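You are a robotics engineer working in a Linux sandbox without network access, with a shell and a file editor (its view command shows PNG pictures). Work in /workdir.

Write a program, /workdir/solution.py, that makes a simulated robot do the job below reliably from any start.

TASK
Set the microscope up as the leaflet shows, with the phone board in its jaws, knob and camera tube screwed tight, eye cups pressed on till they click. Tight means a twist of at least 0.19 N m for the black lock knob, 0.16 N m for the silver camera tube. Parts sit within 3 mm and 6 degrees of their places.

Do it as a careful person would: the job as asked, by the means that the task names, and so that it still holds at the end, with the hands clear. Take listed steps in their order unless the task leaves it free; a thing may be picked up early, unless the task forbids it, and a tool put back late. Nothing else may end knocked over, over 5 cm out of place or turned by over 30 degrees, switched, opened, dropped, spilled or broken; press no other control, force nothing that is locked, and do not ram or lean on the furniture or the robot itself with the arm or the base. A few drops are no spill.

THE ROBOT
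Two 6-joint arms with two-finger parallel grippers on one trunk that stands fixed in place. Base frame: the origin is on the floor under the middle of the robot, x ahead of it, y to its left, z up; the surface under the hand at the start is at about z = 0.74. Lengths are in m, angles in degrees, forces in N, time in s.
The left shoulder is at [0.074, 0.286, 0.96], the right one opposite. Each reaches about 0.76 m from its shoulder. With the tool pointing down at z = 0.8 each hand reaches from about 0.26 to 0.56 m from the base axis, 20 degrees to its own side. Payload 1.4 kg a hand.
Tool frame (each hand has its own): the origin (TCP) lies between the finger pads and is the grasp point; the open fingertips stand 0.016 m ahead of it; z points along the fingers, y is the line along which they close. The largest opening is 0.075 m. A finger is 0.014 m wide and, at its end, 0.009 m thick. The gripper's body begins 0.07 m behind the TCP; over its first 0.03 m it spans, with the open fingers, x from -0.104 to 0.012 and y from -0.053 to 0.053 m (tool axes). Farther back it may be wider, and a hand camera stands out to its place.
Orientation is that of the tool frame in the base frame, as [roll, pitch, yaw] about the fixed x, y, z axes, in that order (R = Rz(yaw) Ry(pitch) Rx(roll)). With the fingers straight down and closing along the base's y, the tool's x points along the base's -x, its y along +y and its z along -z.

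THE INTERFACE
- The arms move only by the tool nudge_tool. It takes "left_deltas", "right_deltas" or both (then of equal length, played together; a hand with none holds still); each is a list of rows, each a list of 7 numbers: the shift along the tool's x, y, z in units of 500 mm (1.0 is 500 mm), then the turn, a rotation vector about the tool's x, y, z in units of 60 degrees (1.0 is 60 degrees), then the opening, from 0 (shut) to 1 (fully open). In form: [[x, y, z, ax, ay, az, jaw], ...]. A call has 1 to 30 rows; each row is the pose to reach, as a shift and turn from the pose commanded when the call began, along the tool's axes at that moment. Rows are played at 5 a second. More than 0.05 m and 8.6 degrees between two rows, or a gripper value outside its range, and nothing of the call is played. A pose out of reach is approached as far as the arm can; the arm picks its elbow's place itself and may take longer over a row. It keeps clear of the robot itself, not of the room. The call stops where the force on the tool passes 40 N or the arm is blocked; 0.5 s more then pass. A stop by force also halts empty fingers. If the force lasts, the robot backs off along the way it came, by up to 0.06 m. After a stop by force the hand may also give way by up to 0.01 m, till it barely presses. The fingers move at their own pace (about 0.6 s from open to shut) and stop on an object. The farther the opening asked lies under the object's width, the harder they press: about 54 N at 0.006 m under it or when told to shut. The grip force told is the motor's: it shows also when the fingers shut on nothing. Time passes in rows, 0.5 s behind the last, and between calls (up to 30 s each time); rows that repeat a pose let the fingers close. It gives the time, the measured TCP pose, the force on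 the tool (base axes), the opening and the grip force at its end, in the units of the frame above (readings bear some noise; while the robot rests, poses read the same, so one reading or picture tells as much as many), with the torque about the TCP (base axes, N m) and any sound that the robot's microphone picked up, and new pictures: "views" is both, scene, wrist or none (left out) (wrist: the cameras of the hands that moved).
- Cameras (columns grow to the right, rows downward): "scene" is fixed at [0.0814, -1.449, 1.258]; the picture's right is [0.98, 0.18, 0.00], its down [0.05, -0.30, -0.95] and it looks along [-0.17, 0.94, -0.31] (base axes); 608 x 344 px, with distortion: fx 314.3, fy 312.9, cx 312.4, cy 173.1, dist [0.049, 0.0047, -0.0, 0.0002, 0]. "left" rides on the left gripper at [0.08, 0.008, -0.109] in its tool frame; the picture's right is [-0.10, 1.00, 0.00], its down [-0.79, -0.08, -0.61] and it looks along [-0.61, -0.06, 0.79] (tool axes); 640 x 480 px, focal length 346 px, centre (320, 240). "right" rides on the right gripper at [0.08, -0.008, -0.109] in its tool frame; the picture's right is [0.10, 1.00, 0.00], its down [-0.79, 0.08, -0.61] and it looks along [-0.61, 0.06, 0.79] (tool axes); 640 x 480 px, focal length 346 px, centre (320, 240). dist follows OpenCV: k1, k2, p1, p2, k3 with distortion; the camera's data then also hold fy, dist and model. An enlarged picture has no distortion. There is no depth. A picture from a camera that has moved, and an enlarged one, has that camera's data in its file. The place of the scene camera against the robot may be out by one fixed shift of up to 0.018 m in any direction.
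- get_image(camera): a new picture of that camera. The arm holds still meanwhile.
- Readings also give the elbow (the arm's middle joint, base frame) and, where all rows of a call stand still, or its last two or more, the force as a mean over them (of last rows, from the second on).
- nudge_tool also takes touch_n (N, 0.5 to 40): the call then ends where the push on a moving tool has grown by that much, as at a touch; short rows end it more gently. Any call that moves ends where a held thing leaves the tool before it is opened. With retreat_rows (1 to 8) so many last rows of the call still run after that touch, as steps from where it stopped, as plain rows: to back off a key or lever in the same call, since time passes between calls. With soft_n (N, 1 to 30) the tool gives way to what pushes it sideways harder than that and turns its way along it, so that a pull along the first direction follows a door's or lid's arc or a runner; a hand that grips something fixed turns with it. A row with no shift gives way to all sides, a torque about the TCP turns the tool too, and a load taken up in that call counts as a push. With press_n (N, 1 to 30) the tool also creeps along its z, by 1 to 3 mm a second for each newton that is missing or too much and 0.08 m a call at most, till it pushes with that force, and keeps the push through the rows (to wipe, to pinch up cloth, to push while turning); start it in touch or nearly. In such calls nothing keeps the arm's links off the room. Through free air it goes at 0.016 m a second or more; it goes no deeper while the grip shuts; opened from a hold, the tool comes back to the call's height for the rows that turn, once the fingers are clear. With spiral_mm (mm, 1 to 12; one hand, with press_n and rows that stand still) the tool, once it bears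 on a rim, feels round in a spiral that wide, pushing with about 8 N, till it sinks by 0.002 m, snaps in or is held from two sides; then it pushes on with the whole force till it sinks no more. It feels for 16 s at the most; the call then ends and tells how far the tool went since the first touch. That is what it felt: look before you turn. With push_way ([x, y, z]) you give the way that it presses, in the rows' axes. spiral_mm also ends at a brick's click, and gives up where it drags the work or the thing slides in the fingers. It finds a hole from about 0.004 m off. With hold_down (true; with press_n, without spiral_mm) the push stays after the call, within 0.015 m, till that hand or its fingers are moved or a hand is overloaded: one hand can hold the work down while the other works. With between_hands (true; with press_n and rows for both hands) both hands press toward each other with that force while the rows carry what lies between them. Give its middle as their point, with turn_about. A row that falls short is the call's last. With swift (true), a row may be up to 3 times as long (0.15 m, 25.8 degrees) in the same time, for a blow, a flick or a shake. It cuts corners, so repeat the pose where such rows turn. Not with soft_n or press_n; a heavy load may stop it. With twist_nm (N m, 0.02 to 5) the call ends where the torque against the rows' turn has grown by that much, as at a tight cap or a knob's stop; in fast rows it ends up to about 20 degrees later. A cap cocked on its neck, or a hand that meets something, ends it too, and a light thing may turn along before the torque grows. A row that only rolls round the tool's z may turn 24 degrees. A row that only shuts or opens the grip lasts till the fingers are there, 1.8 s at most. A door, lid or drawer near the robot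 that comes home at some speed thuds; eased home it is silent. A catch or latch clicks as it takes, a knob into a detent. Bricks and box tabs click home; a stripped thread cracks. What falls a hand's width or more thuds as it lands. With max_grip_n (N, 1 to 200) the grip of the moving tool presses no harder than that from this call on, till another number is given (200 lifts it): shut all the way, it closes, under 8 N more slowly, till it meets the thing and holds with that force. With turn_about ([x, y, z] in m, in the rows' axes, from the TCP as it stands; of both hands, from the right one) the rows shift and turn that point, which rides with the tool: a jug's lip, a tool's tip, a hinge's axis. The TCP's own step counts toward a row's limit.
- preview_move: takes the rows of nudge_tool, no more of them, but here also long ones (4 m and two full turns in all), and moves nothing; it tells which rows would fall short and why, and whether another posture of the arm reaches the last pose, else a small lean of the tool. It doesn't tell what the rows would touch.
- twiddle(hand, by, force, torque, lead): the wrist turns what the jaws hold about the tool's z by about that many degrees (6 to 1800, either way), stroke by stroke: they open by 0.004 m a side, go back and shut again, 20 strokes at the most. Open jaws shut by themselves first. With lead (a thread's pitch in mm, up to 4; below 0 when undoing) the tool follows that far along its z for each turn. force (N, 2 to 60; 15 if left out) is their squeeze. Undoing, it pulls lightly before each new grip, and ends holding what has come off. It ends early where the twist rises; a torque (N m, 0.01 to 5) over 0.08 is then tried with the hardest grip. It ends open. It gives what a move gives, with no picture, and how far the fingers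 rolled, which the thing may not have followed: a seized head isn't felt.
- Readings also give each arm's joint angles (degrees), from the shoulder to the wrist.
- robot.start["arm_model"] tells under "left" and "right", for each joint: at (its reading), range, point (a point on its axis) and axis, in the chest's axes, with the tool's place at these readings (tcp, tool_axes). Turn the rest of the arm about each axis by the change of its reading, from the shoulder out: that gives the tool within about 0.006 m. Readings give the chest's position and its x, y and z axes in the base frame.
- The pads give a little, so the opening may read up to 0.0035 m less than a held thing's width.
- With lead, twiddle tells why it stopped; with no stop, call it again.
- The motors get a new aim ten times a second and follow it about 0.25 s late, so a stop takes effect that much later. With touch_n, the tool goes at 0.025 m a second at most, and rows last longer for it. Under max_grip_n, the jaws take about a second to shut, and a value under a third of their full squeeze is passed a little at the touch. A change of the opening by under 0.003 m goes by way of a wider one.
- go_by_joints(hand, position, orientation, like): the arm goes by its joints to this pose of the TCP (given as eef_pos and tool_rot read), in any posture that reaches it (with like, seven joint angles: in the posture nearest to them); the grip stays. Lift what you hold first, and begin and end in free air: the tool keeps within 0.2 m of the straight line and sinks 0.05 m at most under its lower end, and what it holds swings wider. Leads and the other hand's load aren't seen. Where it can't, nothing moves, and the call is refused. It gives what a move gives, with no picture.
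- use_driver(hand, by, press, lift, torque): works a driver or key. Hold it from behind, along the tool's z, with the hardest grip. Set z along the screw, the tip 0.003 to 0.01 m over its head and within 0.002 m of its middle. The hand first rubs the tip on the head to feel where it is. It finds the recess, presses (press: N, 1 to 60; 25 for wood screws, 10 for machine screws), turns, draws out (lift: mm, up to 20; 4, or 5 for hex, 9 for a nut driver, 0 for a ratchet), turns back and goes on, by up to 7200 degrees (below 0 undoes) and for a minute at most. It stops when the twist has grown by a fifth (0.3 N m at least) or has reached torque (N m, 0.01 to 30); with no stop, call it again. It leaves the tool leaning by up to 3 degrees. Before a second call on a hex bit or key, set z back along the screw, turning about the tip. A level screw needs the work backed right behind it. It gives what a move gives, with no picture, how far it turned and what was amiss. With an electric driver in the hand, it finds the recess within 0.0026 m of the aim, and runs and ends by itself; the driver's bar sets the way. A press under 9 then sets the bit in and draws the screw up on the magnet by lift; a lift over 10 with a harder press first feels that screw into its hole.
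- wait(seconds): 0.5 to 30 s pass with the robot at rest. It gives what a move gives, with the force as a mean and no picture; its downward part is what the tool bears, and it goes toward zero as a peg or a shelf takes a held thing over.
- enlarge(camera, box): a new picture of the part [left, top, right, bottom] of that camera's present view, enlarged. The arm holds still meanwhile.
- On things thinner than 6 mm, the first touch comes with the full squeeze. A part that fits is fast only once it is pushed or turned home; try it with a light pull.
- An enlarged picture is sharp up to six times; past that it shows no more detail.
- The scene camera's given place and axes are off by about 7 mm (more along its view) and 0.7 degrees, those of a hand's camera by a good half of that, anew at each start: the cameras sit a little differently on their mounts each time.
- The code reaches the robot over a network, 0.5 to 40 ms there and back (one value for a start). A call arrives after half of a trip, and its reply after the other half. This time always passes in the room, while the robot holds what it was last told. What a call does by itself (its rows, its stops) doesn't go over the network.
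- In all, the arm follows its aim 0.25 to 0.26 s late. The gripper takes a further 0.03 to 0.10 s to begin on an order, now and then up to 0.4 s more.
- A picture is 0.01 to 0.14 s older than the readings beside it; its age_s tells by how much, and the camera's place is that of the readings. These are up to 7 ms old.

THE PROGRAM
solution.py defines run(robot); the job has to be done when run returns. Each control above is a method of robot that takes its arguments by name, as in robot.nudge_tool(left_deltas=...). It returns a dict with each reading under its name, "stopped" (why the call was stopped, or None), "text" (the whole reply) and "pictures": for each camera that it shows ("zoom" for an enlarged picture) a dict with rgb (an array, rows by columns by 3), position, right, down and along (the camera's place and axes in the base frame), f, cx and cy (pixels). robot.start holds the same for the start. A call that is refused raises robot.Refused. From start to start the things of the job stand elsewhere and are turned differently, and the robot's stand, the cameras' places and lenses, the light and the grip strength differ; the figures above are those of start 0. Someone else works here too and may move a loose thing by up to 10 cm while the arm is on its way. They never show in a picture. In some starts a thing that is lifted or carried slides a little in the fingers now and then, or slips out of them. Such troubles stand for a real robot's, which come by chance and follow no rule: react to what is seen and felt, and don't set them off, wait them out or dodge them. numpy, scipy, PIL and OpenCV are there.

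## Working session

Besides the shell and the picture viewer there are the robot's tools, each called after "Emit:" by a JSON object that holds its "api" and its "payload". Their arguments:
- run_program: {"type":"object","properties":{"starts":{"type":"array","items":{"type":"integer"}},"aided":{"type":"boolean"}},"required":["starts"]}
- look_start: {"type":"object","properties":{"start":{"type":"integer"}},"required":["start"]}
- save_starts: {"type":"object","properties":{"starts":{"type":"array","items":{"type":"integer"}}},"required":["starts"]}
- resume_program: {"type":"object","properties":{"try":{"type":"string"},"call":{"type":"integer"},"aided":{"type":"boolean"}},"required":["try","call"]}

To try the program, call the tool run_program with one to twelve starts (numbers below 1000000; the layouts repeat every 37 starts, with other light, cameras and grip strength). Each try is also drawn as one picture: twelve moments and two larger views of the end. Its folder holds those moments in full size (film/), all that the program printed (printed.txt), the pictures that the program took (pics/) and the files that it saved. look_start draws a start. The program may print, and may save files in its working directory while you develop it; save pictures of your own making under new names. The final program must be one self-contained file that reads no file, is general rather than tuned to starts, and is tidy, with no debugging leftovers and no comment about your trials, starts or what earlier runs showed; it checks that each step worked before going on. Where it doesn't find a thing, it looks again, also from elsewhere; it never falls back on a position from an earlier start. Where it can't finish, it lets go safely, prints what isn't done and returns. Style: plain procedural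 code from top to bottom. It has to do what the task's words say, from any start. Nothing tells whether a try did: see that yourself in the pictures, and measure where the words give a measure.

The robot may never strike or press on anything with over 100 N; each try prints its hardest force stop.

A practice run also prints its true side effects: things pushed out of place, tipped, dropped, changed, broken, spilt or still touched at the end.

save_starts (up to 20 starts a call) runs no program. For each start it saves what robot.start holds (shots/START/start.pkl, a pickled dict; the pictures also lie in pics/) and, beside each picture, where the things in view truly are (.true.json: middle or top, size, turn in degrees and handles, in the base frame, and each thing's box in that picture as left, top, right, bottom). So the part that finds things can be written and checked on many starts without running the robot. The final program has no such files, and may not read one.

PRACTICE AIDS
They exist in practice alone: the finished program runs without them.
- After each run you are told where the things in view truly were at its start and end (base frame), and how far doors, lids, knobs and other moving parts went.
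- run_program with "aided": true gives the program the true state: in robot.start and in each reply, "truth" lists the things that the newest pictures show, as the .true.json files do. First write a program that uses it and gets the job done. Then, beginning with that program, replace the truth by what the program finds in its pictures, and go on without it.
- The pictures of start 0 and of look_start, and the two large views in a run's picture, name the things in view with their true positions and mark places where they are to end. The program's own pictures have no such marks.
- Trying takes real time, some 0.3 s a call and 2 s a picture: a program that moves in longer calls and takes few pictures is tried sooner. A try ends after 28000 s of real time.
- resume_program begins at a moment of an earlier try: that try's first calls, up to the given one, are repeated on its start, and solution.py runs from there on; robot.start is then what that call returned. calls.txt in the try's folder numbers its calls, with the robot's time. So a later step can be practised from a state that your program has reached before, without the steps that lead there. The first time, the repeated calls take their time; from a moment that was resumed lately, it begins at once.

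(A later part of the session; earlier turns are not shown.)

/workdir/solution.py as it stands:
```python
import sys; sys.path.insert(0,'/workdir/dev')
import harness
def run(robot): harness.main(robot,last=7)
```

```bash
cd /workdir && cat src/70_plan.py
```

```text
# ----------------------------------------------------------------------------------------------
# Planning: room for the arm, ways through the air, grasps, and stops on the way to change the grip
# ----------------------------------------------------------------------------------------------

OPENING = 0.075
PARK = np.array([-62.0, -38.0, 135.0, 22.0, 90.0, 0.0])
TRUNK = [block(125, 440, 0, 840, "black"), drum(45, 840, 1700, "black", mm(-30))] + \
    [drum(60, 840, 1020, "black", mm(60, y)) for y in (300, -300)]
# Balls (link, x, y, z, radius) that enclose the arm, the gripper's body and the camera.
ARM_BALLS = [(1, 0, 0, z, 55) for z in (130, 200, 264)] + [(2, x, 0, 60, 50) for x in (60, 120, 180, 245)] + \
    [(4, 0, 0, z, 42) for z in (0, 35)] + [(6, -44, 0, z, 40) for z in (-130, -105)] + \
    [(6, x, y, -82, 24) for x in (-84, -58, -32, -7) for y in (-38, -13, 13, 38)] + \
    [(6, x, y, -66, 6) for x in (-101, 9) for y in (-54, 54)] + [(6, 80, 0, -114, 28), (6, 50, 0, -122, 20), (6, 20, 0, -125, 20)]
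# Where the fingers may close on a thing: a pose between them whose y is the line of closing, the width and a price.
ACROSS = turn("z", 90)
GRIPS = {
    "plate": [(mm(z=8), 56, 0)],
    "jaw": [(mm(-3, 0, 19), 46, 0), (mm(z=15.5) @ ACROSS, 20, 0.2), (mm(-3, 0, 23) @ ACROSS, 14, 0.6)],
    "board": [(mm(-2, 0, 1.5), 36, 0)],
    "lamp": [(mm(z=z) @ line, 18, 0) for z in (38, 29) for line in (mm(), ACROSS)] + [(LAMP_HEAD @ mm(z=-7), 16, 0.8)],
    "column": [(mm(z=z) @ line, width, price) for z, price in ((122, 0), (85, 0.2)) for line, width in ((mm(), 24), (ACROSS, 30))],
    "sleeve": [(mm(z=36), 40, 0), (mm(z=36) @ ACROSS, 46, 0)],
    "arm": [(mm(z=38), 40.2, 0), (mm(0, -38, 10) @ ACROSS, 30, 0.3)],
    "knob": [(mm(z=13), 36.6, 0)],
    "body": [(mm(0, 8, 72) @ ACROSS, 56, 0), (mm(0, 22, 72) @ ACROSS, 56, 0.3)],
    "tube": [(mm(z=21), 33.8, 0)],
    "camera": [(mm(z=41), 42, 0)],
    "eyepiece": [(mm(z=36), 30, 0)],
    "cup": [(mm(z=11), 34, 0)],
}
BACK_OFF = 0.045
NEVER = 1e3


def reading_for(world, hand, tools):
    """The joint readings at which the tool truly has these poses."""
    q = joints_for(hand, inverse(seat_of(world, hand)) @ tools)
    return q - joint_errors(world, hand, np.median(q.reshape(-1, 6), 0))


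def frames_at(world, hand, q):
    """The true frames of the links and the tool at these joint readings."""
    return seat_of(world, hand) @ np.array(link_frames(hand, q + joint_errors(world, hand, np.median(q.reshape(-1, 6), 0))))


def held_by(world, hand):
    return next((thing for thing in world["things"] if thing["on"] == hand), None)


def loose_width(width):
    return np.minimum(width + 0.016, OPENING)


@functools.cache
def finger_points():
    """Points on the skin of the shut fingers, and to which side each goes as they open."""
    heights, backs, thicks = np.array(FINGER, float).T
    points = []
    for z in (16.3, 10, 2, -8, -20, -33, -46, -58):
        back, thick = min(np.interp(z, heights, backs), -6), max(np.interp(z, heights, thicks), 7)
        points += [(x, y, z) for x in np.linspace(back, 6.5, int((6.5 - back) / 15) + 2) for y in (0.6, thick)]
    points = np.array(points) * MM
    return np.vstack([points, points * [1, -1, 1]]), np.repeat([[0, 0.5, 0], [0, -0.5, 0]], len(points), 0)


def hand_balls(widths):
    """Centres in the tool's frame and radii of all that moves with the tool, at each of these openings."""
    points, sides = finger_points()
    balls = np.array([b[1:] for b in ARM_BALLS if b[0] == 6]) * MM
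    centres = np.vstack([points, balls[:, :3]]) + np.reshape(widths, (-1, 1, 1)) * np.vstack([sides, 0 * balls[:, :3]])
    return centres, np.r_[np.clip(-0.08 * points[:, 2], 0, 0.004), balls[:, 3] + 0.003]


def arm_balls(world, hand, q, widths, carried=None):
    """Centres in the base frame and radii for the whole arm, with points of a carried thing, in many postures."""
    frames = frames_at(world, hand, q)
    centres, radii = hand_balls(widths)
    links = [b for b in ARM_BALLS if b[0] < 6]
    parts = [apply(frames[b[0]], np.array([b[1:4]]) * MM) for b in links] + [apply(frames[6], centres)]
    radii = np.r_[[b[4] * MM + 0.005 for b in links], radii]
    if carried is not None:
        parts.append(apply(frames[6], carried))
        radii = np.r_[radii, np.zeros(len(carried))]
    return np.concatenate(parts, 1), radii


def room_at(world, hand, q, widths, without=None, carried=None, far=0.04):
    """How far the arm keeps from everything in each of many postures, up to far."""
    centres, radii = arm_balls(world, hand, q, widths, carried)
    room = np.minimum(centres[..., 2] - world["floor"] - radii, far)
    as_read = centres[:, 7:] + (forward(hand, q) - frames_at(world, hand, q)[6])[:, None, :3, 3]
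    trunk = solid_distance({"solids": [piece["solid"] for piece in TRUNK]}, as_read) - np.maximum(radii[7:] + 0.012, 0.037)
    room[:, 7:] = np.minimum(room[:, 7:], np.where(trunk > 0, 3 * trunk, trunk))
    other = HANDS[hand == "left"]
    others, sizes = arm_balls(world, other, world[other]["read"][None], OPENING)
    for centre, size in zip(others[0, sizes > 0.03], sizes[sizes > 0.03]):
        room = np.minimum(room, norm(centres - centre) - radii - size - 0.05)
    for thing in present(world):
        if thing is not without and thing["on"] not in HANDS:
            at, shape = place_of(world, thing), thing["shape"]
            near = np.nonzero(norm(centres - apply(at, shape["middle"])) - radii < shape["radius"] + far)
            if len(near[0]):
                room[near] = np.minimum(room[near], solid_distance(shape, apply(inverse(at), centres[near])) - radii[near[1]])
    return room.min(1)


def carried_points(world, hand):
    thing = held_by(world, hand)
    return thing and apply(thing["at"], thing["shape"]["skin"][:150])


def rows_between(hand, a, b, step=0.03, angle=6.5):
    """Postures on the straight line in joint space from one posture to another, a row's length apart."""
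    tools = forward(hand, np.linspace(a, b, 13))
    steps = inverse(tools[:-1]) @ tools[1:]
    count = 12 * max(norm(steps[:, :3, 3]).max() / step, angle_of(steps).max() / angle)
    return np.linspace(a, b, int(count) + 2)[1:]


def find_route(world, hand, goal):
    """Rows from the present posture to the goal by way of two raised postures, with as much room as can be had."""
    start, width, carried = world[hand]["read"], world[hand]["width"], carried_points(world, hand)
    lifts = np.array([(0, -up, fold, up - fold, 0, 0) for up, fold in
                      ((0, 0), (5, 0), (12, 0), (25, 0), (40, 15), (65, 30), (0, -15), (-10, -40))])
    outs, ins = (np.clip(q + lifts, np.minimum(JOINT_LOW, q), np.maximum(JOINT_HIGH, q)) for q in (start, goal))
    ends = room_at(world, hand, np.array([start, goal]), width, carried=carried)
    tips = forward(hand, np.array([start, goal]))[:, :3, 3]

    def leg(a, b):
        if np.abs(a - b).max() < 0.01:
            return 0.0
        q = rows_between(hand, a, b, 0.012, 4)
        gone = norm(forward(hand, q)[:, None, :3, 3] - tips)
        room = room_at(world, hand, q, width, carried=carried)
        wanted = np.minimum((ends - 0.002 + 0.25 * gone).min(1), 0.035)
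        return len(q) + 4e3 * max((wanted - room).max(), 0) + NEVER * (room < np.minimum(wanted, 0.008) - 0.003).any()

    firsts, lasts = [leg(start, q) for q in outs], [leg(q, goal) for q in ins]
    best = (NEVER, None)
    for least, i, j in sorted((firsts[i] + lasts[j], i, j) for i in range(len(lifts)) for j in range(len(lifts))):
        if least + len(rows_between(hand, outs[i], ins[j], 0.012, 4)) < best[0]:
            best = min(best, (least + leg(outs[i], ins[j]), [start, outs[i], ins[j], goal]), key=lambda pair: pair[0])
    if best[1] is None:
        return None
    return np.vstack([goal[None][:0]] + [rows_between(hand, a, b) for a, b in zip(best[1], best[1][1:]) if np.abs(a - b).max() > 0.01])


@functools.cache
def grasps_of(kind):
    """Tool poses in a thing's frame at which the hand can hold it, with their widths and prices."""
    tools, widths, prices = [], [], []
    for grip, width, price in GRIPS[kind]:
        for flip in (0, 180)[:1 + (KINDS[kind][1] == 1)]:
            for short, extra in ((0, 0), (5, 0.15), (9, 0.4), (11.5, 0.7), (13.5, 1.2)):
                tools.append(grip @ turn("z", flip) @ turn("y", np.arange(0, 360, 7.5)) @ mm(z=-short))
                widths += [width * MM] * 48
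                prices += [price + extra] * 48
    tools, widths, prices = np.concatenate(tools), np.array(widths), np.array(prices)
    free = np.ones(len(tools), bool)
    for back, opening in ((0, widths), (0, loose_width(widths)), (0.015, loose_width(widths)), (0.03, loose_width(widths))):
        centres, radii = hand_balls(opening)
        radii[:len(finger_points()[0])] = 0
        free &= (solid_distance(shape_of(kind), apply(tools @ shift(z=-back), centres)) - radii).min(1) > 0
    return tools[free], widths[free], prices[free]


def station(at, host=None, travel=0.0, way=UP):
    """A place where a thing can be left: its pose there, what it goes into, how deep, and the way out."""
    return {"at": at, "host": host, "travel": travel, "way": way}


def posture_price(world, hand, tools):
    """A price for tool poses by how near they bring the arm to its limits and how far they lean."""
    q = reading_for(world, hand, tools)
    slack = slack_of(q)
    price = 3 / np.maximum(slack, 0.5) + 0.6 * (1 + tools[..., 2, 2]) + 0.012 * np.maximum(55 - q[..., 2], 0)
    for failed in world[hand]["failures"]:
        price += 2.5 * np.exp(-(norm(q - failed) / 20) ** 2)
    return np.where(slack > 2, price, NEVER)


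def station_prices(world, thing, hand, stop, grasps, widths, thorough):
    """For each grasp, the price of having the thing at this station, and the tool's pose that is best for it."""
    tools = stop["at"] @ likenesses(thing["kind"]) @ grasps[:, None]
    prices = np.full(tools.shape[:2], NEVER)
    some = np.nonzero(tools[..., 2, 2] < 0.2)
    if len(some[0]):
        prices[some] = posture_price(world, hand, tools[some])
    some = np.nonzero(prices < NEVER)
    if thorough and len(some[0]):
        out = stop["way"] * (stop["travel"] + 0.02)
        for move, least in ((lambda t: t, 0.0015), (lambda t: pose(None, out) @ t, 0.005), (lambda t: t @ shift(z=-BACK_OFF), 0.005)):
            if len(some[0]):
                q = reading_for(world, hand, move(tools[some]))
                opening = widths[some[0]] + 0.008 if stop["host"] else loose_width(widths[some[0]])
                room = room_at(world, hand, q, opening, thing, far=0.012)
                prices[some] += np.where((room > least) & (slack_of(q) > 1), 0.002 / np.maximum(room, 0.001), NEVER)
                some = np.nonzero(prices < NEVER)
    return prices.min(1), tools[np.arange(len(tools)), prices.argmin(1)]


def free_spots(world, thing):
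    """The roomiest places on the table in front of each shoulder and between them."""
    spots = np.stack(np.meshgrid(np.arange(0.26, 0.5, 0.015), np.arange(-0.5, 0.46, 0.015), [TABLE + 0.003]), -1).reshape(-1, 3)
    room = np.full(len(spots), 0.07)
    for other in present(world):
        if other is not thing and other["on"] not in HANDS:
            room = np.minimum(room, solid_distance(other["shape"], apply(inverse(place_of(world, other)), spots)) - thing["shape"]["radius"])
    chosen = []
    for wish in ((0.36, -0.32), (0.34, -0.1), (0.34, 0.0), (0.34, 0.12), (0.36, 0.32)):
        best = (room - 0.15 * norm(spots[:, :2] - wish)).argmax()
        if room[best] > 0.006 and all(norm(spots[best] - spot) > 0.04 for spot in chosen):
            chosen.append(spots[best])
    return np.array(chosen).reshape(-1, 3) * [1, 1, 0] + [0, 0, TABLE]


def resting_stations(world, thing):
    """Where a thing can be set down to take it anew: on free table, or in a free hole of the tray."""
    kind, stops = thing["kind"], []
    for spot in free_spots(world, thing):
        for rest in rest_poses(kind, 14) if kind in TOP_HEAVY else rest_poses(kind)[:1]:
            stops += [station(pose(None, spot) @ turn("z", spin) @ rest) for spin in np.arange(0, 360 / KINDS[kind][1], 30)]
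    for tray in present(world, "tray"):
        for kinds, at, _, foot in TRAY_HOLES:
            seat = tray["at"] @ mm(*at, foot)
            if kind in kinds and kind in TOP_HEAVY and \
                    all(t in (thing, tray) or overlap(world, thing["shape"], seat, t) == 0 for t in present(world)):
                stops += [station(seat @ turn("z", spin), tray, (21 - foot) * MM) for spin in (0, 90, 180, 270)]
    return stops


def cheapest_way(prices, grip_prices, tolls, goals, first):
    """The legs (station, hand, grasp) of the cheapest way from station 0, or from a first hand and grasp, to a goal."""
    to_go, tables = np.where(goals, 0, NEVER), []
    for _ in range(4):
        tables.append(prices + (to_go + tolls)[:, None, None])
        onward = prices + grip_prices + tables[-1].min(0)
        to_go = np.minimum(to_go, onward.reshape(len(prices), -1).min(1))
    stop, legs = 0, []
    hand, grasp = first or np.unravel_index(onward[0].argmin(), onward[0].shape)
    price = tables[-1][:, hand, grasp].min() if first else onward[0].min()
    legs += [] if first else [(0, hand, grasp)]
    while price < NEVER:
        stop = tables.pop()[:, hand, grasp].argmin()
        legs.append((stop, hand, grasp))
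        if goals[stop]:
            break
        onward = prices[stop] + grip_prices + tables[-1].min(0)
        hand, grasp = np.unravel_index(onward.argmin(), onward.shape)
        legs.append((stop, hand, grasp))
    return price, legs


def next_move(world, thing, goals):
    """What to do next to bring a thing to one of the goals: hand, station, tool pose and width, or None."""
    grasps, widths, grip_prices = grasps_of(thing["kind"])
    first = None
    if thing["on"] in HANDS:
        first = HANDS.index(thing["on"]), len(grasps)
        grasps, widths = np.vstack([grasps, inverse(thing["at"])[None]]), np.r_[widths, thing["width"]]
        grip_prices = np.r_[grip_prices, NEVER]
    start = station(place_of(world, thing), travel=thing["sunk"])
    stops, prices, tools, best = [], [], [], (NEVER, [])
    for more in (lambda: [start] + goals, lambda: resting_stations(world, thing)):
        for stop in more():
            stops.append(stop)
            rough = [station_prices(world, thing, hand, stop, grasps, widths, False) for hand in HANDS]
            prices.append(np.array([r[0] for r in rough]) + NEVER * (stop is start and first is not None))
            tools.append([None, None])
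        ends = np.array([any(stop is goal for goal in goals) for stop in stops])
        tolls = np.where(ends, 0, [2.5 + (stop["host"] is not None) for stop in stops])
        tolls[0] = NEVER
        for _ in range(60):
            price, legs = cheapest_way(np.array(prices), grip_prices, tolls, ends, first)
            unsure = {(s, h) for s, h, _ in legs if tools[s][h] is None}
            if not unsure:
                best = min(best, (price, legs), key=lambda pair: pair[0])
                break
            for s, h in unsure:
                prices[s][h], tools[s][h] = station_prices(world, thing, HANDS[h], stops[s], grasps, widths, True)
        if best[0] < 5.5:
            break
    if best[0] >= NEVER:
        return None
    s, h, g = best[1][0]
    return {"hand": HANDS[h], "station": stops[s], "tool": tools[s][h][g], "width": widths[g], "price": best[0], "legs": best[1]}


def bearing(hand, place):
    way = place - shoulder_of(hand)[:3, 3]
    return np.degrees(np.arctan2(way[1], way[0]))


def viewpoints(world, hand, target, distance, azimuth=None, tilt=20.0, roll=0.0):
    """Postures that show a point above the fingers in the hand's picture, the nearest to the wish first."""
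    mount = mount_of(world, hand)
    azimuth = bearing(hand, target) if azimuth is None else azimuth
    far, around, lean, spin = (v.ravel() for v in np.meshgrid([1, 0.88, 0.76, 1.15], np.arange(-60, 61, 20.0),
                                                              np.arange(-10, 66, 5.0), [-40, -20, 0, 20, 40]))
    cameras = pose(None, target) @ turn("z", azimuth + around) @ \
        turn("y", 180 - lean) @ turn("z", 90 + roll + spin) @ shift(z=-distance * far) @ turn("x", -20)
    q = reading_for(world, hand, cameras @ inverse(mount))
    price = 8 * np.abs(1 - far) + np.abs(around) / 40 + np.abs(lean - tilt) / 20 + np.abs(spin) / 40
    order = [k for k in np.argsort(price) if slack_of(q[k]) > 3][:120]
    if not order:
        return []
    return q[order][room_at(world, hand, q[order], world[hand]["width"], carried=carried_points(world, hand)) > 0.03]
```

```bash
cd /workdir && cat src/80_move.py src/90_run.py dev/harness.py dev/show.py dev/mock.py
```

```text
# ----------------------------------------------------------------------------------------------
# Moving: rows are worked out in joint space, with the joints' friction and sag made up for
# ----------------------------------------------------------------------------------------------

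SOFTNESS = np.array([0.7, 0.7, 0.7, 4.0, 4.0, 4.0])  # degrees that each joint yields to a N m


class Trouble(Exception):
    """A step did not go as it should."""


def hear(world, reply):
    for hand in HANDS:
        note_joints(world, hand, joints_for(hand, tool_read(reply, hand)))
        world[hand].update(width=reply[hand + "_width"], torque=np.array(reply[hand + "_wrist_torque"]))
    return reply


def sag_of(world, hand, q):
    """By how many degrees the load in the hand pulls the joints down."""
    return SOFTNESS * (weight_torques(hand, q, world[hand]["load"]) - weight_torques(hand, q))


def play(world, hand, aims, **options):
    """Sends the arm through these joint aims, one to a row; gives the last reply."""
    arm, aims = world[hand], np.array(aims)
    while len(aims):
        steps = inverse(forward(hand, arm["aim"])) @ forward(hand, aims[:30])
        count = max(1, int(np.cumprod(angle_of(steps) < 150).sum()))
        rows = np.c_[steps[:, :3, 3] / 0.5, Rotation.from_matrix(steps[:, :3, :3]).as_rotvec(degrees=True) / 60,
                     np.full(len(steps), arm["jaw"])]
        reply = hear(world, world["robot"].nudge_tool(**{hand + "_deltas": rows[:count].tolist()}, **options))
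        if reply["stopped"]:
            arm.update(aim=arm["read"], adrift=True)
            break
        arm["aim"], aims = aims[count - 1], aims[count:]
    return reply


def jump(world, hand, q):
    """An absolute move to a posture near by. It sets the arm's aim anew, which is not known after a stop."""
    arm = world[hand]
    aim = q - sag_of(world, hand, q)
    tool = forward(hand, aim)
    try:
        hear(world, world["robot"].go_by_joints(
            hand=hand, position=tool[:3, 3].tolist(), like=np.insert(aim, 2, 0).tolist(),
            orientation=Rotation.from_matrix(tool[:3, :3]).as_euler("xyz", degrees=True).tolist()))
        arm.update(aim=aim, adrift=False)
    except world["robot"].Refused:
        pass


def set_jaws(world, hand, width, **options):
    world[hand]["jaw"] = float(np.clip(width / OPENING, 0, 1))
    return play(world, hand, [world[hand]["aim"]] * 4, **options)


def travel(world, hand, goal):
    """Goes through free air to a posture, once the other arm is out of the way."""
    arm, other = world[hand], HANDS[hand == "left"]
    if goal is not PARK and np.abs(world[other]["read"] - PARK).max() > 5:
        travel(world, other, PARK)
    for attempt in range(3):
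        rows = find_route(world, hand, goal)
        if rows is None:
            break
        if arm["adrift"] and len(rows):
            skipped = min(3 * attempt, len(rows) - 1)
            jump(world, hand, rows[skipped] if skipped else arm["read"])
            rows = rows[skipped:]
        rows = np.vstack([arm["read"], rows])
        if len(rows) > 3:
            rows = np.vstack([rows[0], 0.65 * rows[0] + 0.35 * rows[1], rows[1:-1], 0.35 * rows[-2] + 0.65 * rows[-1], rows[-1]])
        ahead = np.diff(rows, axis=0)
        aims = rows[1:] + arm["lag"] * np.clip(ahead / 0.1, -1, 1) * 0.7 - [sag_of(world, hand, q) for q in rows[1:]]
        if len(aims):
            play(world, hand, aims)
        if np.abs(arm["read"] - goal).max() < 3 and not arm["adrift"]:
            return
        arm["adrift"] = True
    arm["failures"].append(goal)
    raise Trouble("the arm found no free way")


def run_up(arm, aim, way):
    """Rows that back the joints off and bring them to their aim at a steady pace, which friction upsets least."""
    pace = np.array([0.2, 0.5, 0.5, 0.5, 0.5, 0.5])
    return [aim - way * back for back in [2 * arm["lag"] + 3.2 * pace] * 2 + [2 * pace, pace, 0]]


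def learn_lag(arm, goal, way):
    """After a move through free air: joints that fell short of their goal trail more than was thought."""
    arm["lag"] += 0.12 * np.clip(way * (goal - arm["read"]), -0.5, 0.5)


def follow(world, hand, tools, from_afar=False, **options):
    """Takes the tool truly through these poses, a row to each after the first."""
    arm, q = world[hand], reading_for(world, hand, tools)
    ways = np.sign(np.diff(q, axis=0)) * (np.ptp(q, axis=0) > 0.12)
    sag = sag_of(world, hand, q[-1])
    lead = [q[0] + ways[0] * arm["lag"] - sag]
    if from_afar:
        ways = np.where(ways == 0, 1, ways)
        lead = run_up(arm, q[0] + ways[0] * arm["lag"] - sag, ways[0])
    lead = list(rows_between(hand, arm["aim"], lead[0], 0.02, 5)) + lead[1:]
    reply = play(world, hand, lead + list(q[1:] + ways * arm["lag"] - sag), **options)
    if from_afar and not arm["load"]:
        learn_lag(arm, q[-1], ways[-1])
    return reply


def glide(world, hand, start, end, pace=0.006, from_afar=False, **options):
    """A straight move of the tool at so many metres a row, which slows down at its end."""
    twist = to_twist(inverse(start) @ end)
    step = 1 / max(norm(twist[:3]) / pace, np.degrees(norm(twist[3:])) / 3, 1)
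    slow = min(step, 0.55 / (np.ptp(reading_for(world, hand, np.array([start, end])), axis=0).max() + 1e-6))
    parts = np.r_[np.linspace(0, 1 - 2 * slow, int(1 / step) + 2), 1 - slow, 1] if slow < 0.25 else np.linspace(0, 1, int(1 / slow) + 2)
    return follow(world, hand, np.array([start @ from_twist(twist * part) for part in parts]), from_afar, **options)


def trim(world, hand, tool):
    """Moves the joints that are farthest from where they should be for this pose."""
    arm = world[hand]
    off = reading_for(world, hand, tool) - arm["read"]
    aim = arm["read"] + (off + np.sign(off) * arm["lag"]) * (np.abs(off) > 0.2) - sag_of(world, hand, arm["read"])
    play(world, hand, [aim - 0.6 * off, aim])


def withdraw(world, hand, way, pace=0.008):
    """A straight move from where the tool stands by this shift in the base frame."""
    tool = tool_of(world, hand)
    return glide(world, hand, tool, pose(None, way) @ tool, pace)


def line_up(world, hand, tool, corners, way, play_left):
    """Sets the other joints so that the shoulder alone will bring these points of the tool to their places.

    Gives the shoulder's reading for that and by how much the points will then miss across the way."""
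    arm = world[hand]
    goal = reading_for(world, hand, tool)
    points = apply(tool, corners)
    motions = np.radians(joint_motions(hand, goal)[0])
    slopes = motions[:3] + np.cross(motions[3:].T, points[:, None]).transpose(0, 2, 1)
    centre = slopes.mean(0)
    sides = np.where(np.linalg.solve(motions, np.r_[-way, 0, 0, 0]) < 0, -1.0, 1.0)
    for attempt in range(9):
        off = arm["read"] - goal
        off[1] = 0
        off[1] = -(way @ centre @ off) / (way @ centre[:, 1])
        misses = slopes @ off
        miss = norm(misses - np.outer(misses @ way, way)).max()
        allowed = play_left * (1 + attempt / 8)
        if (miss < allowed and np.abs(off[3:]).max() < 0.8) or attempt == 8:
            return goal[1] + off[1], miss
        swing = norm(np.moveaxis(slopes - centre, 2, 0)).max(1) * np.abs(off)
        redo = np.r_[[False] * 3, ((swing > 0.5 * allowed) | (np.abs(off) > 0.6))[3:]]
        wrist = off[3:] * ~redo[3:]
        wanted = goal + np.r_[-np.linalg.solve(centre[:, :3], centre[:, 3:] @ wrist), wrist]
        redo[[0, 2]] = np.abs(arm["read"] - wanted)[[0, 2]] * norm(centre.T)[[0, 2]] > 0.35 * allowed
        redo[0] |= not redo.any()
        aim = np.where(redo, wanted + sides * arm["lag"], arm["read"]) - sag_of(world, hand, goal)
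        play(world, hand, run_up(arm, aim, sides * redo))
        learn_lag(arm, wanted, sides * redo)


def take_view(world, hand):
    arm = world[hand]
    reply = play(world, hand, [arm["aim"]] * 2, views="wrist")
    return dict(make_view(reply["pictures"][hand], camera_of(world, hand)), hand=hand, width=arm["width"], q=arm["read"])


def view_of(world, hand, target, *wish):
    """Goes to look at a place; gives a list with the picture, which is empty if the arm cannot see it."""
    for q in viewpoints(world, hand, np.array(target), *wish)[:2]:
        try:
            travel(world, hand, q)
            return [take_view(world, hand)]
        except Trouble:
            continue
    return []


# ----------------------------------------------------------------------------------------------
# The leaflet's steps
# ----------------------------------------------------------------------------------------------

EYE_TUBES = [BODY_HEAD @ mm(x, 0, -22) for x in (30, -30)]
# The part, what it goes on, its seats there, and how many millimetres it slides in.
STEPS = [
    ("plate", "base", [mm(0, -33.5, 20)], 4.2),
    ("jaw", "plate", [turn("z", spin) @ mm(-39.4, 0, 1) for spin in (0, 180)], 9),
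    ("board", "plate", [mm(z=19)], 9),
    ("lamp", "base", [mm(x, 33.5, 21) for x in (72, -72)], 17),
    ("column", "base", [mm(0, 71.5, 20)], 46),
    ("sleeve", "column", [mm(z=46)], 100),
    ("arm", "column", [mm(z=94)], 52),
    ("knob", "column", [mm(z=146)], 7),
    ("body", "arm", [mm(0, -105, -19.3)], 39),
    ("tube", "body", [mm(0, 20, 92)], 5.5),
    ("camera", "tube", [mm(z=14)], 20),
    ("eyepiece", "body", EYE_TUBES, 22),
    ("cup", "eyepiece", [mm(z=45.5)], 6.5),
]


def free_seats(world, kind, host_kind, poses):
    return [(host, at) for host in present(world, host_kind) for at in poses
            if not any(t["fitted"] and t["on"] is host and misfit(t, at)[0] < 0.01 for t in present(world, kind))]


def do_step(world, kind, host_kind, poses, depth):
    """Fits all parts of a kind, trying again after each trouble."""
    troubles = 0
    while parts := [t for t in world["things"] if t["kind"] == kind and not t["fitted"]]:
        try:
            fit_one(world, parts, free_seats(world, kind, host_kind, poses), depth * MM)
        except Trouble as trouble:
            print(f"Trying again: {trouble}.")
            troubles += 1
            if troubles > 5 or "no way" in str(trouble):
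                raise


def run(robot):
    world = new_world(robot)
    try:
        survey(world)
        for step in STEPS:
            do_step(world, *step)
    except Trouble as trouble:
        print(f"Not done: {trouble}.")
"""dev harness: execs src, logs to log.txt, saves states. CONFIG comes from solution.py"""
import sys, traceback, copy
sys.path.insert(0,'/workdir/dev')
import lib
from lib import *
G=lib.__dict__
class Wrap:
    def __init__(s,r,n=0): s.r=r; s.n=n; s.start=r.start; s.Refused=r.Refused; s.last=None; s.truth={}; s.rec=[]
    def __getattr__(s,k):
        f=getattr(s.r,k)
        def g(**kw):
            s.n+=1
            try: r=f(**kw)
            except s.r.Refused as e: say('REFUSED',k,str(e)[:200]); raise
            s.last=r
            for t in r.get('truth') or []: s.truth[t['name'],len([1 for u in r['truth'][:r['truth'].index(t)] if u['name']==t['name']])]=t
            if r.get('stopped'): say('STOPPED',r['stopped'])
            snd=[l for l in r['text'].split('\n') if 'sound' in l.lower() or 'heard' in l.lower()]
            if snd: say('SOUND',snd)
            return r
        return g
R=None; T0=time.time()
def say(*a):
    with open('log.txt','a') as f: print(f"[{R.n if R else 0} {time.time()-T0:.0f}s]",*a,file=f)
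def f1(v,k=1): return ' '.join(f'{x*k:.1f}' for x in np.ravel(v))
def f2(v,k=1): return ' '.join(f'{x*k:.2f}' for x in np.ravel(v))
def tw(t): return f1(t[:3],1e3)+' | '+f1(np.degrees(t[3:]))
def strip(w):
    w=dict(w); w['robot']=None; return w
def dump(w,name): pickle.dump((R.n if R else 0,strip(w)),open(name+'.pkl','wb'))
def load(path,robot=None):
    n,w=pickle.load(open(path,'rb')); w['robot']=robot
    for t in w['things']: t['shape']=shape_of(t['kind'])
    return n,w
def wrap(name,after=None,before=None):
    f=G[name]
    def g(*a,**k):
        if before: before(*a,**k)
        r=f(*a,**k)
        if after: after(r,*a,**k)
        return r
    G[name]=g
def truth_err(w,t):
    T=[u for u in (R.last.get('truth') or []) if NAME.get(u['name'])==t['kind']]
    if not T: return ''
    d=min((middle_of(w,t)-u['centre'] for u in T),key=norm)
    return ' err '+f1(d,1e3)
def hooks():
    def b_study(w,v,first=(),others=True):
        if others and 'n' not in v:
            v['n']=R.n; ww=strip(w); ww['things']=None
            pickle.dump((dict(v,tones=None),copy.deepcopy([dict(t,shape=None,on=(t['on']['slot'] if isinstance(t['on'],dict) else t['on'])) for t in w['things']]),ww),open(f'v{R.n}.pkl','wb'))
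    def a_study(fits,w,v,first=(),others=True):
        if not others and not len(first)==1 or 'n' not in v: return
        by={t['slot']:t for t in w['things']}
        say(' look',' ; '.join((by[s]['kind']+(' None' if f is None else f" {f['fit']:.2f}/{f['surprise']:.1f}"+(f" sh{f['shown']:.1f} [{tw(f['moved'])}]{truth_err(w,by[s])}" if by[s] in first else ''))) for s,f in fits.items() if f or by[s] in first))
    wrap('study',a_study,b_study)
    def a_play(r,w,h,aims,**o):
        R.rec.append((R.n,h,np.array(aims),w[h]['read'],w[h]['load'],r[h+'_force'],r[h+'_wrist_torque'],w[h]['width']))
        if np.abs(w[h]['read']-aims[-1]).max()>6: say('FAR',f1(aims[-1]-w[h]['read']),r['text'][:500].replace('\n','|'))
    wrap('play',a_play)
    wrap('match',lambda r,v,sc,i,*a:i==0 and 'n' not in v and len(sc)>20 and 'paints' not in v and say(' grip',r and (f2(r['fit']),'slid',f1(r['slid']))))
    wrap('height_over',lambda r,*a:say(' h',f1(r,1e3)))
    wrap('line_up',lambda r,w,h,*a:say(' line_up miss',f2(r[1],1e3)))
    def a_follow(r,w,h,tools,*a,**k):
        say(' follow',f1(norm(tools[-1][:3,3]-tools[0][:3,3]),1e3),'off(world)',f1(tool_of(w,h)[:3,3]-tools[-1][:3,3],1e3),'ang',f1(angle_of(inverse(tools[-1])@tool_of(w,h))),'F',f1(r[h+'_force']))
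    wrap('follow',a_follow)
    wrap('trim',lambda r,w,h,t:say(' trim',f1(tool_of(w,h)[:3,3]-t[:3,3],1e3)))
    wrap('next_move',lambda r,w,t,g:say('MOVE',t['kind'],r and (r['hand'],round(r['price'],2),[tuple(map(int,l)) for l in r['legs']],'tilt',round(float(angle_between(r['tool'][:3,2],-UP))),f1(reading_for(w,r['hand'],r['tool'])))))
    wrap('set_jaws',lambda r,w,h,*a,**k:say(' jaws',f1(w[h]['width'],1e3),f1(r[h+'_gripper_force'])))
    wrap('settle',lambda r,w,t,*a:say('FOUND',t['kind'],f1(middle_of(w,t),1e3),'tilt',round(float(angle_between(t['at'][:3,2],UP)))))
    wrap('put_aside',None,lambda w,t,a:say('PUT ASIDE',t['kind']))
    wrap('find_again',None,lambda w,t:say('FIND AGAIN',t['kind']))
    def b_search(w,views,kinds,*a,**k):
        if kinds is PARTS or len(kinds)==1 and kinds[0] in PARTS: pickle.dump(([{k:v[k] for k in('rgb','camera','f','centre','size','hand','width','q')} for v in views],strip(w)),open(f'search{R.n}.pkl','wb'))
    wrap('search',None,b_search)
    G['print']=lambda *a:(say('PRINT',*a),print(*a))
def main(robot,state=None,first=0,last=99,extra=None):
    global R
    R=Wrap(robot); hooks()
    try:
        if state: R.n,w=load(state,R)
        else:
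            w=new_world(R); G['survey'](w); dump(w,'s0'); say('STATE s0 missing',[t['kind'] for t in w['things'] if t['lost']])
        for i,step in list(enumerate(STEPS))[first:last]:
            G['do_step'](w,*step); dump(w,f's{i+1}'); say(f'STATE s{i+1} after',step[0])
        if extra: extra(w)
    except Exception:
        say(traceback.format_exc()); print(traceback.format_exc()[-120:])
    pickle.dump(R.rec,open('rec.pkl','wb'))
"""show.py run n1 n2 .. [-z zoom] : views with the belief after study"""
import sys; sys.path.insert(0,'/workdir/dev')
from lib import *
def load_view(run,n):
    v,things,w=pickle.load(open(f'/workdir/runs/{run}/v{n}.pkl','rb'))
    v['tones']=cv2.GaussianBlur(tones_of(v['rgb'].astype(np.float32)),(0,0),.7)
    by={t['slot']:t for t in things}
    for t in things:
        t['shape']=shape_of(t['kind'])
        if isinstance(t['on'],int): t['on']=by[t['on']]
    w['things']=things
    return v,w
def overlay(v,w,up=2,box=(160,110,480,350),lines=True):
    v['camera']=camera_of(w,v['hand'])
    th=[t for t in present(w) if in_sight(v,t['shape'],inverse(v['camera'])@place_of(w,t))]
    sc=scene_of(w,v,th)
    im=draw(v,sc,range(len(th)) if lines else [],up=up)
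    return im[box[1]*up:box[3]*up,box[0]*up:box[2]*up]
if __name__=='__main__':
    a=sys.argv[1:]; box=(200,120,440,300); W=520
    if a[0]=='-w': a=a[1:]; box=(0,0,640,480)
    if a[0]=='-m': a=a[1:]; box=(140,70,500,340)
    ims=[]
    for n in a[1:]:
        raw=n.endswith('r'); n=n.rstrip('r')
        v,w=load_view(a[0],n); study(w,v,[t for t in w['things'] if t['on'] and not t['fitted']])
        ims.append((n,overlay(v,w,1 if box[2]==640 else 2,box,not raw)))
    tile(ims,2 if len(ims)>1 else 1,W)
"""kinematic mock for syntax checks"""
from lib import *
import lay
def truth_world(s):
    R=Mock(); R.start=pickle.load(open(f'/workdir/shots/{s}/start.pkl','rb')); w=new_world(R)
    for h in HANDS: w[h]['read']=w[h]['aim']=PARK
    for t in lay.things(s):
        k=NAME.get(t['name'])
        th=next((x for x in w['things'] if x['lost'] and x['kind']==k),None)
        if th is None: continue
        at=tpose(t)
        if t['tilt']:
            rest=min(rest_poses(k),key=lambda r:abs(angle_between(r[:3,2],UP)-t['tilt']))
            at=shift(*t['centre'][:2],t['foot_top_z'][0])@turn('z',t['yaw'])@rest
        settle(w,th,at,at,1)
    return w
```

```bash
cd /workdir && cat src/85_work.py dev/lib.py
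```

```text
# ----------------------------------------------------------------------------------------------
# Working: finding, picking up, fitting and checking
# ----------------------------------------------------------------------------------------------

BENCH = ((0.14, 0.76), (-0.66, 0.58))
SURROUNDINGS = ((0.3, 0.95), (-0.5, 0.8))
PARTS = tuple(GRIPS)


def sweep(world):
    """Pictures of the whole bench from well above it."""
    views = []
    for hand, lanes in (("right", (-0.42, -0.12)), ("left", (0.36, 0.06))):
        for y, xs in zip(lanes, ((0.25, 0.44, 0.62), (0.62, 0.44, 0.25))):
            for x in xs:
                views += view_of(world, hand, (x, y, TABLE), 0.42, 0.0, 10)
    return views


def survey(world):
    """Finds all things, and learns the errors of the arms and cameras on the way."""
    world["floor"] = TABLE + 0.17
    views = sweep(world)
    for hand in HANDS:
        for view in [v for v in views if v["hand"] == hand][:3]:
            study_fingers(world, view)
    review(world, views, [])
    if not search(world, views, ["base"], BENCH, rough=True):
        raise Trouble("the base was not found")
    base = present(world, "base")[0]
    for hand in HANDS:
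        for aside, tilt, roll in ((0, 10, -80), (0, 10, 80), (45 * SIDE[hand], 40, 0)):
            views += view_of(world, hand, middle_of(world, base), 0.33, bearing(hand, middle_of(world, base)) + aside, tilt, roll)
    worth = -norm(np.array([v["camera"][:3, 3] for v in views]) - middle_of(world, base))
    review(world, [views[k] for k in np.argsort(-worth)], [base])
    review(world, views, search(world, views, ["tray"], BENCH, rough=True))
    review(world, views, search(world, views, ["body", "arm", "plate"], BENCH))
    search(world, views, BYSTANDERS, SURROUNDINGS)
    review(world, views, search(world, views, PARTS, BENCH))
    world["floor"] = TABLE


def nearest_hand(place):
    return "left" if place[1] > 0 else "right"


def find_again(world, thing):
    """Looks for a thing near where it last was, and then all over the bench."""
    last = middle_of(world, thing) * [1, 1, 0] + [0, 0, TABLE]
    known = thing["on"] is not None or thing["at"][2, 3] > 0
    thing.update(lost=True, on=None, fitted=False)
    world["floor"] = TABLE + (0.16 if thing["kind"] in ("column", "body") else 0.07)
    try:
        views = []
        for distance, aside, reach in ((0.3, 0, 0.13), (0.4, 50, 0.22), (0.36, -50, 0.22)) * bool(known):
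            hand = nearest_hand(last)
            for view in view_of(world, hand, last, distance, bearing(hand, last) + aside, 15 + abs(aside) / 3):
                study(world, view)
                views.append(view)
            region = np.clip(last[:2, None] + [-reach, reach], *np.array(BENCH).T[..., None])
            if len(views) > 1 and search(world, views, [thing["kind"]], region, any_way=True):
                break
        else:
            views += sweep(world)
            search(world, views, [thing["kind"]], BENCH, any_way=True)
    finally:
        world["floor"] = TABLE
    if thing["lost"]:
        raise Trouble(f"the {thing['kind']} was not found")
    review(world, views, [thing])


def look_at(world, hand, *things):
    """Takes a picture and learns from it; tells for each of these things whether it is where it was believed."""
    fits = study(world, take_view(world, hand), things)
    return [believable(fits.get(thing["slot"])) for thing in things]


def grip_spread(thing, *sizes):
    """A covariance, in a held thing's axes, from deviations in mm and degrees along and about the tool's axes."""
    to_own = adjoint(inverse(thing["at"]))
    return to_own @ np.diag(np.r_[np.array(sizes[:3]) * MM, np.radians(sizes[3:])] ** 2) @ to_own.T


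def let_go(world, thing, on=None):
    hand = thing["on"]
    hand_over(world, thing, on)
    world[hand]["load"] = 0.0
    set_jaws(world, hand, min(thing["width"] + 0.011, OPENING))
    withdraw(world, hand, -BACK_OFF * tool_of(world, hand)[:3, 2])


def still_held(world, thing):
    """Checks the grip by its width; a thing that has gone is given up as lost."""
    hand = thing["on"]
    if world[hand]["width"] < thing["width"] - 0.006:
        hand_over(world, thing, None)
        world[hand]["load"] = 0.0
        thing["lost"] = True
        raise Trouble(f"the {thing['kind']} left the fingers")


def pick_up(world, thing, move):
    hand, arm = move["hand"], world[move["hand"]]
    grasp = inverse(place_of(world, thing)) @ move["tool"]
    arm["jaw"] = float(loose_width(move["width"]) / OPENING)
    travel(world, hand, reading_for(world, hand, move["tool"] @ shift(z=-BACK_OFF)))
    loosen(world, thing, 2, 0.3, 0.3, 3)
    if not look_at(world, hand, thing)[0]:
        thing["lost"] = True
        raise Trouble(f"the {thing['kind']} is not where it was")
    if KINDS[thing["kind"]][1] == ROUND:
        grasp = min(likenesses(thing["kind"]) @ grasp, key=lambda g: angle_of(inverse(move["tool"]) @ place_of(world, thing) @ g))
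    tool = place_of(world, thing) @ grasp
    glide(world, hand, tool @ shift(z=0.008 - BACK_OFF), tool, from_afar=True)
    for slack in (1, 1.3, 1.8):
        off = to_twist(inverse(tool) @ tool_of(world, hand))
        if (np.abs(off[:3]) < slack * np.array([0.002, 0.002, 0.0013])).all():
            break
        if slack == 1.8 or norm(off[:3]) > 0.007:
            arm["failures"].append(arm["read"])
            withdraw(world, hand, -BACK_OFF * tool[:3, 2])
            thing["lost"] = True
            raise Trouble(f"the fingers did not get round the {thing['kind']}")
        trim(world, hand, tool)
    set_jaws(world, hand, 0, max_grip_n=25 if thing["kind"] == "board" else 200)
    if not -0.0045 < arm["width"] - move["width"] < 0.002:
        set_jaws(world, hand, loose_width(max(arm["width"], move["width"])))
        withdraw(world, hand, -BACK_OFF * tool[:3, 2])
        thing["lost"] = True
        raise Trouble(f"the fingers did not close on the {thing['kind']} as they should")
    centred = inverse(grasp @ from_twist(to_twist(inverse(tool) @ tool_of(world, hand)) * [1, 0, 1, 0, 1, 0]))
    hand_over(world, thing, hand)
    thing.update(width=move["width"], fitted=False)
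    world["spread"][slots(thing), slots(thing)] += grip_spread(thing, 0.6, 3, 0.4, 4, 1.2, 4)
    suppose(world, thing, centred, grip_spread(thing, 30, 0.25, 30, 0.5, 60, 0.5))
    arm["load"] = KINDS[thing["kind"]][2]
    withdraw(world, hand, move["station"]["way"] * (move["station"]["travel"] + 0.03), 0.006)
    check_grip(world, thing, fresh=True)


def check_grip(world, thing, *others, fresh=False):
    """Sees whether a thing has slid in the fingers, and how far; tells whether the other things were seen too."""
    still_held(world, thing)
    view = take_view(world, thing["on"])
    things = [thing] + [t for t in present(world) if t is not thing]
    wide = grip_spread(thing, 3, 0.3, 3, 0.7, 7, 0.7)
    fit = match(view, scene_of(world, view, things), 0, wide)
    slid = believable(fit) and fit["slid"] > (4 if fresh else 1.3)
    if slid:
        world["spread"][slots(thing), slots(thing)] += wide * min(fit["slid"] / 6, 1) ** 2
    fits = study(world, view, others + (thing,) * bool(slid or fresh))
    return all(believable(fits.get(other["slot"])) for other in others)


def foot_of(thing):
    """The corners of the end with which a thing goes into its place, in its own axes."""
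    at, form, half, low, _ = thing["shape"]["solids"][0]
    return apply(at, [(x * half[0], y * half[1], low) for x in (-1, 1) for y in (-1, 1)] if form == "square" else [(0, 0, low)])


def height_over(world, thing, seat):
    """How far a thing's foot is above its seat, along the seat's z."""
    return apply(inverse(seat) @ place_of(world, thing), foot_of(thing).mean(0))[2] - foot_of(thing)[0, 2]


def lower_into(world, thing, move):
    """Brings a held thing over its station and puts it in, trying beside its first aim if it meets the rim."""
    hand, stop = move["hand"], move["station"]
    arm, host, depth, way = world[hand], stop["host"], stop["travel"], stop["way"]
    seat_on_host = inverse(place_of(world, host)) @ move["tool"] @ thing["at"]
    aside = move["tool"][:3, 1]
    onward = np.cross(aside, way)

    def tool_at(height):
        return pose(None, offset) @ place_of(world, host) @ seat_on_host @ shift(z=height) @ inverse(thing["at"])

    def height():
        return height_over(world, thing, place_of(world, host) @ seat_on_host)

    offset = np.zeros(3)
    travel(world, hand, reading_for(world, hand, tool_at(depth + 0.002)) - [0, 1.7, 0, 0, 0, 0])
    for attempt, (x, y) in enumerate(((0, 0), (1.2, 0), (-1.2, 0), (0, 0.9), (0, -0.9), (2.4, 0), (-2.4, 0))):
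        offset = (x * onward + y * aside) * MM
        if attempt in (0, 1, 3, 5):
            loosen(world, present(world, "base")[0], 0.3, 0.01, 0.01, 0.2)
            if not check_grip(world, thing, host):
                raise Trouble(f"the {host['kind']} is not where it was")
        shoulder, _ = line_up(world, hand, tool_at(depth), apply(thing["at"], foot_of(thing)), way, 0.0004)
        aim = arm["read"] - sag_of(world, hand, arm["read"])
        steps = np.arange(arm["read"][1], shoulder + 0.5, 0.4)[1:] - arm["read"][1]
        play(world, hand, [aim + np.eye(6)[1] * (arm["lag"][1] + step) for step in [0, *steps]])
        glide(world, hand, tool_at(depth - 0.002), tool_at(max(depth - 0.013, -0.006)), 0.003)
        if height() < depth - min(0.006, 0.7 * depth):
            if depth > 0.007:
                glide(world, hand, tool_at(height() - 0.002), tool_at(-0.006), 0.005)
            if height() < 0.0022:
                return True
        still_held(world, thing)
        glide(world, hand, tool_of(world, hand), tool_at(depth + 0.014))
    arm["failures"].append(arm["read"])
    return False


def set_down(world, thing, move):
    """Sets a held thing on the table."""
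    hand, seat = move["hand"], move["tool"] @ thing["at"]
    travel(world, hand, reading_for(world, hand, shift(z=0.03) @ move["tool"]))
    check_grip(world, thing)
    tool = seat @ inverse(thing["at"])
    glide(world, hand, shift(z=0.02) @ tool, shift(z=-0.003) @ tool, 0.004, from_afar=True)
    let_go(world, thing)
    loosen(world, thing, 1.5, 1, 2, 3)
    thing["sunk"] = 0.0
    look_at(world, hand, thing)


def misfit(thing, seat):
    """How many metres and degrees a thing on its host is from this seat."""
    off = inverse(seat) @ thing["at"]
    middle = thing["shape"]["middle"]
    return norm(apply(off, middle) - middle), angle_of(off @ likenesses(thing["kind"])).min() \
        if KINDS[thing["kind"]][1] != ROUND else angle_between(off[:3, 2], UP)


def seat_stations(world, seats, depth):
    return [dict(station(place_of(world, host) @ at, host, depth, (place_of(world, host) @ at)[:3, 2]), seat=at) for host, at in seats]


def put_aside(world, thing, away_from):
    """Carries a thing to a free place on the table, well away from these places; tells whether there was a way."""
    for _ in range(6):
        goals = [stop for stop in resting_stations(world, thing) if stop["host"] is None and
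                 norm(away_from - stop["at"][:3, 3]).min() > 0.17]
        move = next_move(world, thing, goals) if goals else None
        if move is None:
            return False
        carry_out(world, thing, move)
        if any(move["station"] is goal for goal in goals):
            return True
    return False


def make_room(world, thing, goals):
    """Moves the loose part away that stands in the way of a thing; tells whether there was one."""
    ends = np.array([middle_of(world, thing), goals[0]["at"][:3, 3]])
    near = [(norm(ends - middle_of(world, t)).min(), t) for t in present(world, *PARTS) if t is not thing and not t["fitted"]]
    for distance, other in sorted(near, key=lambda pair: pair[0])[:6]:
        other["lost"] = True
        helps = distance < 0.25 and next_move(world, thing, goals)
        other["lost"] = False
        if helps and put_aside(world, other, ends):
            return True
    return False


def carry_out(world, thing, move):
    """Picks a thing up, or leaves it at a station, as the move says."""
    stop = move["station"]
    if thing["on"] not in HANDS:
        pick_up(world, thing, move)
    elif stop["host"] is None:
        set_down(world, thing, move)
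    elif lower_into(world, thing, move):
        let_go(world, thing, stop["host"])
        seat = stop.get("seat", inverse(place_of(world, stop["host"])) @ stop["at"])
        put_thing(world, thing, seat, spread_of(1, 1.5, 2, 2), stop["host"])
        thing["sunk"] = stop["travel"]
        seen = look_at(world, move["hand"], thing)[0]
        if "seat" in stop:
            gap, angle = misfit(thing, seat)
            if not seen or gap > 0.002 or angle > 4:
                raise Trouble(f"the {thing['kind']} does not sit right")
            suppose(world, thing, seat, spread_of(0.3, 0.15, 0.3, 0.4))
            thing["fitted"] = True
    else:
        raise Trouble(f"the {thing['kind']} did not go in")


def fit_one(world, parts, seats, depth):
    """Brings one of these parts to one of these seats, each a host and a pose on it, changing the grip if need be."""
    for _ in range(10):
        for thing in parts:
            if thing["lost"]:
                find_again(world, thing)
        goals = seat_stations(world, seats, depth)
        for thing in [t for t in parts if t["on"] in HANDS] or parts:
            if move := next_move(world, thing, goals):
                carry_out(world, thing, move)
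                parts = [thing]
                break
        else:
            if not make_room(world, thing, goals):
                raise Trouble(f"no way was found to bring the {thing['kind']} to its place")
        if thing["fitted"]:
            return
    raise Trouble(f"the {parts[0]['kind']} did not get to its place")
import os; os.environ["OMP_NUM_THREADS"]="1"; os.environ["OPENBLAS_NUM_THREADS"]="1"
import glob, pickle, sys, json, time
for _f in sorted(glob.glob('/workdir/src/[0-9]*.py')): exec(compile(open(_f).read(), _f, 'exec'))
np.set_printoptions(precision=4,suppress=True,linewidth=170)
def campose(p):
    R=np.array([p['right'],p['down'],p['along']]).T; u,_,v=np.linalg.svd(R); return pose(u@v,p['position'])
def tool_r(r,h): return pose(Rotation.from_euler('xyz',r[h+'_tool_rot'],degrees=True).as_matrix(),r[h+'_eef_pos'])
def draw(view,scene,idx=None,gam=.65,up=1,col=None):
    im=(255*(view['rgb']/255.)**gam).astype(np.uint8)[:,:,::-1].copy()
    if up!=1: im=cv2.resize(im,None,fx=up,fy=up,interpolation=cv2.INTER_CUBIC)
    for i in (range(len(scene)) if idx is None else idx):
        l=outline(view,scene,i,600)
        if l is None: continue
        for p in l['pixels']:
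            x,y=np.round((p+.5)*up-.5).astype(int); im[y,x]=col or (255,0,255)
            if up>1 or True: im[y,min(x+1,im.shape[1]-1)]=col or (255,0,255)
    return im
def tile(ims,cols,w=None,name='a',flip=True):
    out=[]
    for im in ims:
        lab=None
        if isinstance(im,tuple): lab,im=im
        if flip: im=im[::-1,::-1]
        im=cv2.resize(im,(w,w*3//4),interpolation=cv2.INTER_AREA) if w else im.copy()
        if lab is not None: cv2.putText(im,str(lab),(2,14),0,.5,(0,0,255),1)
        out.append(im)
    while len(out)%cols: out.append(out[0]*0)
    cv2.imwrite(f'/workdir/tmp/{name}.png',np.vstack([np.hstack(out[i:i+cols]) for i in range(0,len(out),cols)]))
def rectify(view,plane,xr,yr,res=4,grid=10):
    xs=np.arange(xr[0],xr[1],1/res); ys=np.arange(yr[1],yr[0],-1/res)
    P=np.stack(list(np.meshgrid(xs,ys))+[np.zeros((len(ys),len(xs)))],-1)*MM
    px=project(view,apply(inverse(view['camera'])@plane,P)).astype(np.float32)
    im=cv2.remap((255*(view['rgb']/255.)**.6).astype(np.uint8)[:,:,::-1].copy(),px,None,cv2.INTER_CUBIC)
    o=im.copy()
    for x in range(int(np.ceil(xr[0]/grid))*grid,xr[1],grid):
        u=int(round((x-xr[0])*res)); cv2.line(o,(u,0),(u,im.shape[0]),(255,255,255),1); cv2.putText(im,str(x),(u+1,10),0,.33,(0,0,255),1)
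    for y in range(int(np.ceil(yr[0]/grid))*grid,yr[1],grid):
        v=int(round((yr[1]-y)*res)); cv2.line(o,(0,v),(im.shape[1],v),(255,255,255),1); cv2.putText(im,str(y),(1,v-1),0,.33,(0,0,255),1)
    return cv2.addWeighted(im,.75,o,.25,0)
def edge_terms(view,line,at,found,scale):
    return (*edge_misses(view,line,at,found,scale),edge_slopes(view,line,at),None)

class Mock:
    Refused=KeyError
def load_log(run):
    log,X,tr=pickle.load(open(f'/workdir/runs/{run}/log.pkl','rb'))
    s=int(run.split('start')[1]); R=Mock(); R.start=pickle.load(open(f'/workdir/shots/{s}/start.pkl','rb'))
    views=[]
    for e in log:
        if e['tag'] not in('survey','cal'): continue
        v=make_view(e['p'],None); v.update(hand=e['h'],width=e['w'],q=joints_for(e['h'],e['tool']),tag=e['tag']); views.append(v)
    th={}
    for e in log:
        for t in e['truth']: th[(t['name'],tuple(t['centre']))]=t
    import lay
    for t in lay.things(s): th[(t['name'],tuple(t['centre']))]=t
    return R,views,list(th.values())
NAME={'microscope base':'base','white stage plate':'plate','spot lamp':'lamp','brown board jaw':'jaw','green phone board':'board','square column':'column','black spacer sleeve':'sleeve','blue focus arm':'arm','binocular body':'body','eyepiece':'eyepiece','red eyepiece camera':'camera','black lock knob':'knob','rubber eye cup':'cup','silver camera tube':'tube','packing insert':'tray'}
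def tpose(t): return shift(*t['centre'])@turn('z',t['yaw'])@shift(*-shape_of(NAME[t['name']])['middle'])
def true_views(run):
    R,views,tr=load_log(run)
    for v,c in zip(views,pickle.load(open(f'/workdir/tmp/cams_{run}.pkl','rb'))): v['camera']=c
    return views,tr
def best_views(views,p,n=3):
    def sc(v):
        l=apply(inverse(v['camera']),p); px=project(v,l)
        return (l[2]<0)*99+(not(in_frame(v,px,25) and (px[1]<185 or (abs(px[0]-318)<65 and px[1]<330))))*9+l[2]
    return sorted(views,key=sc)[:n]
```

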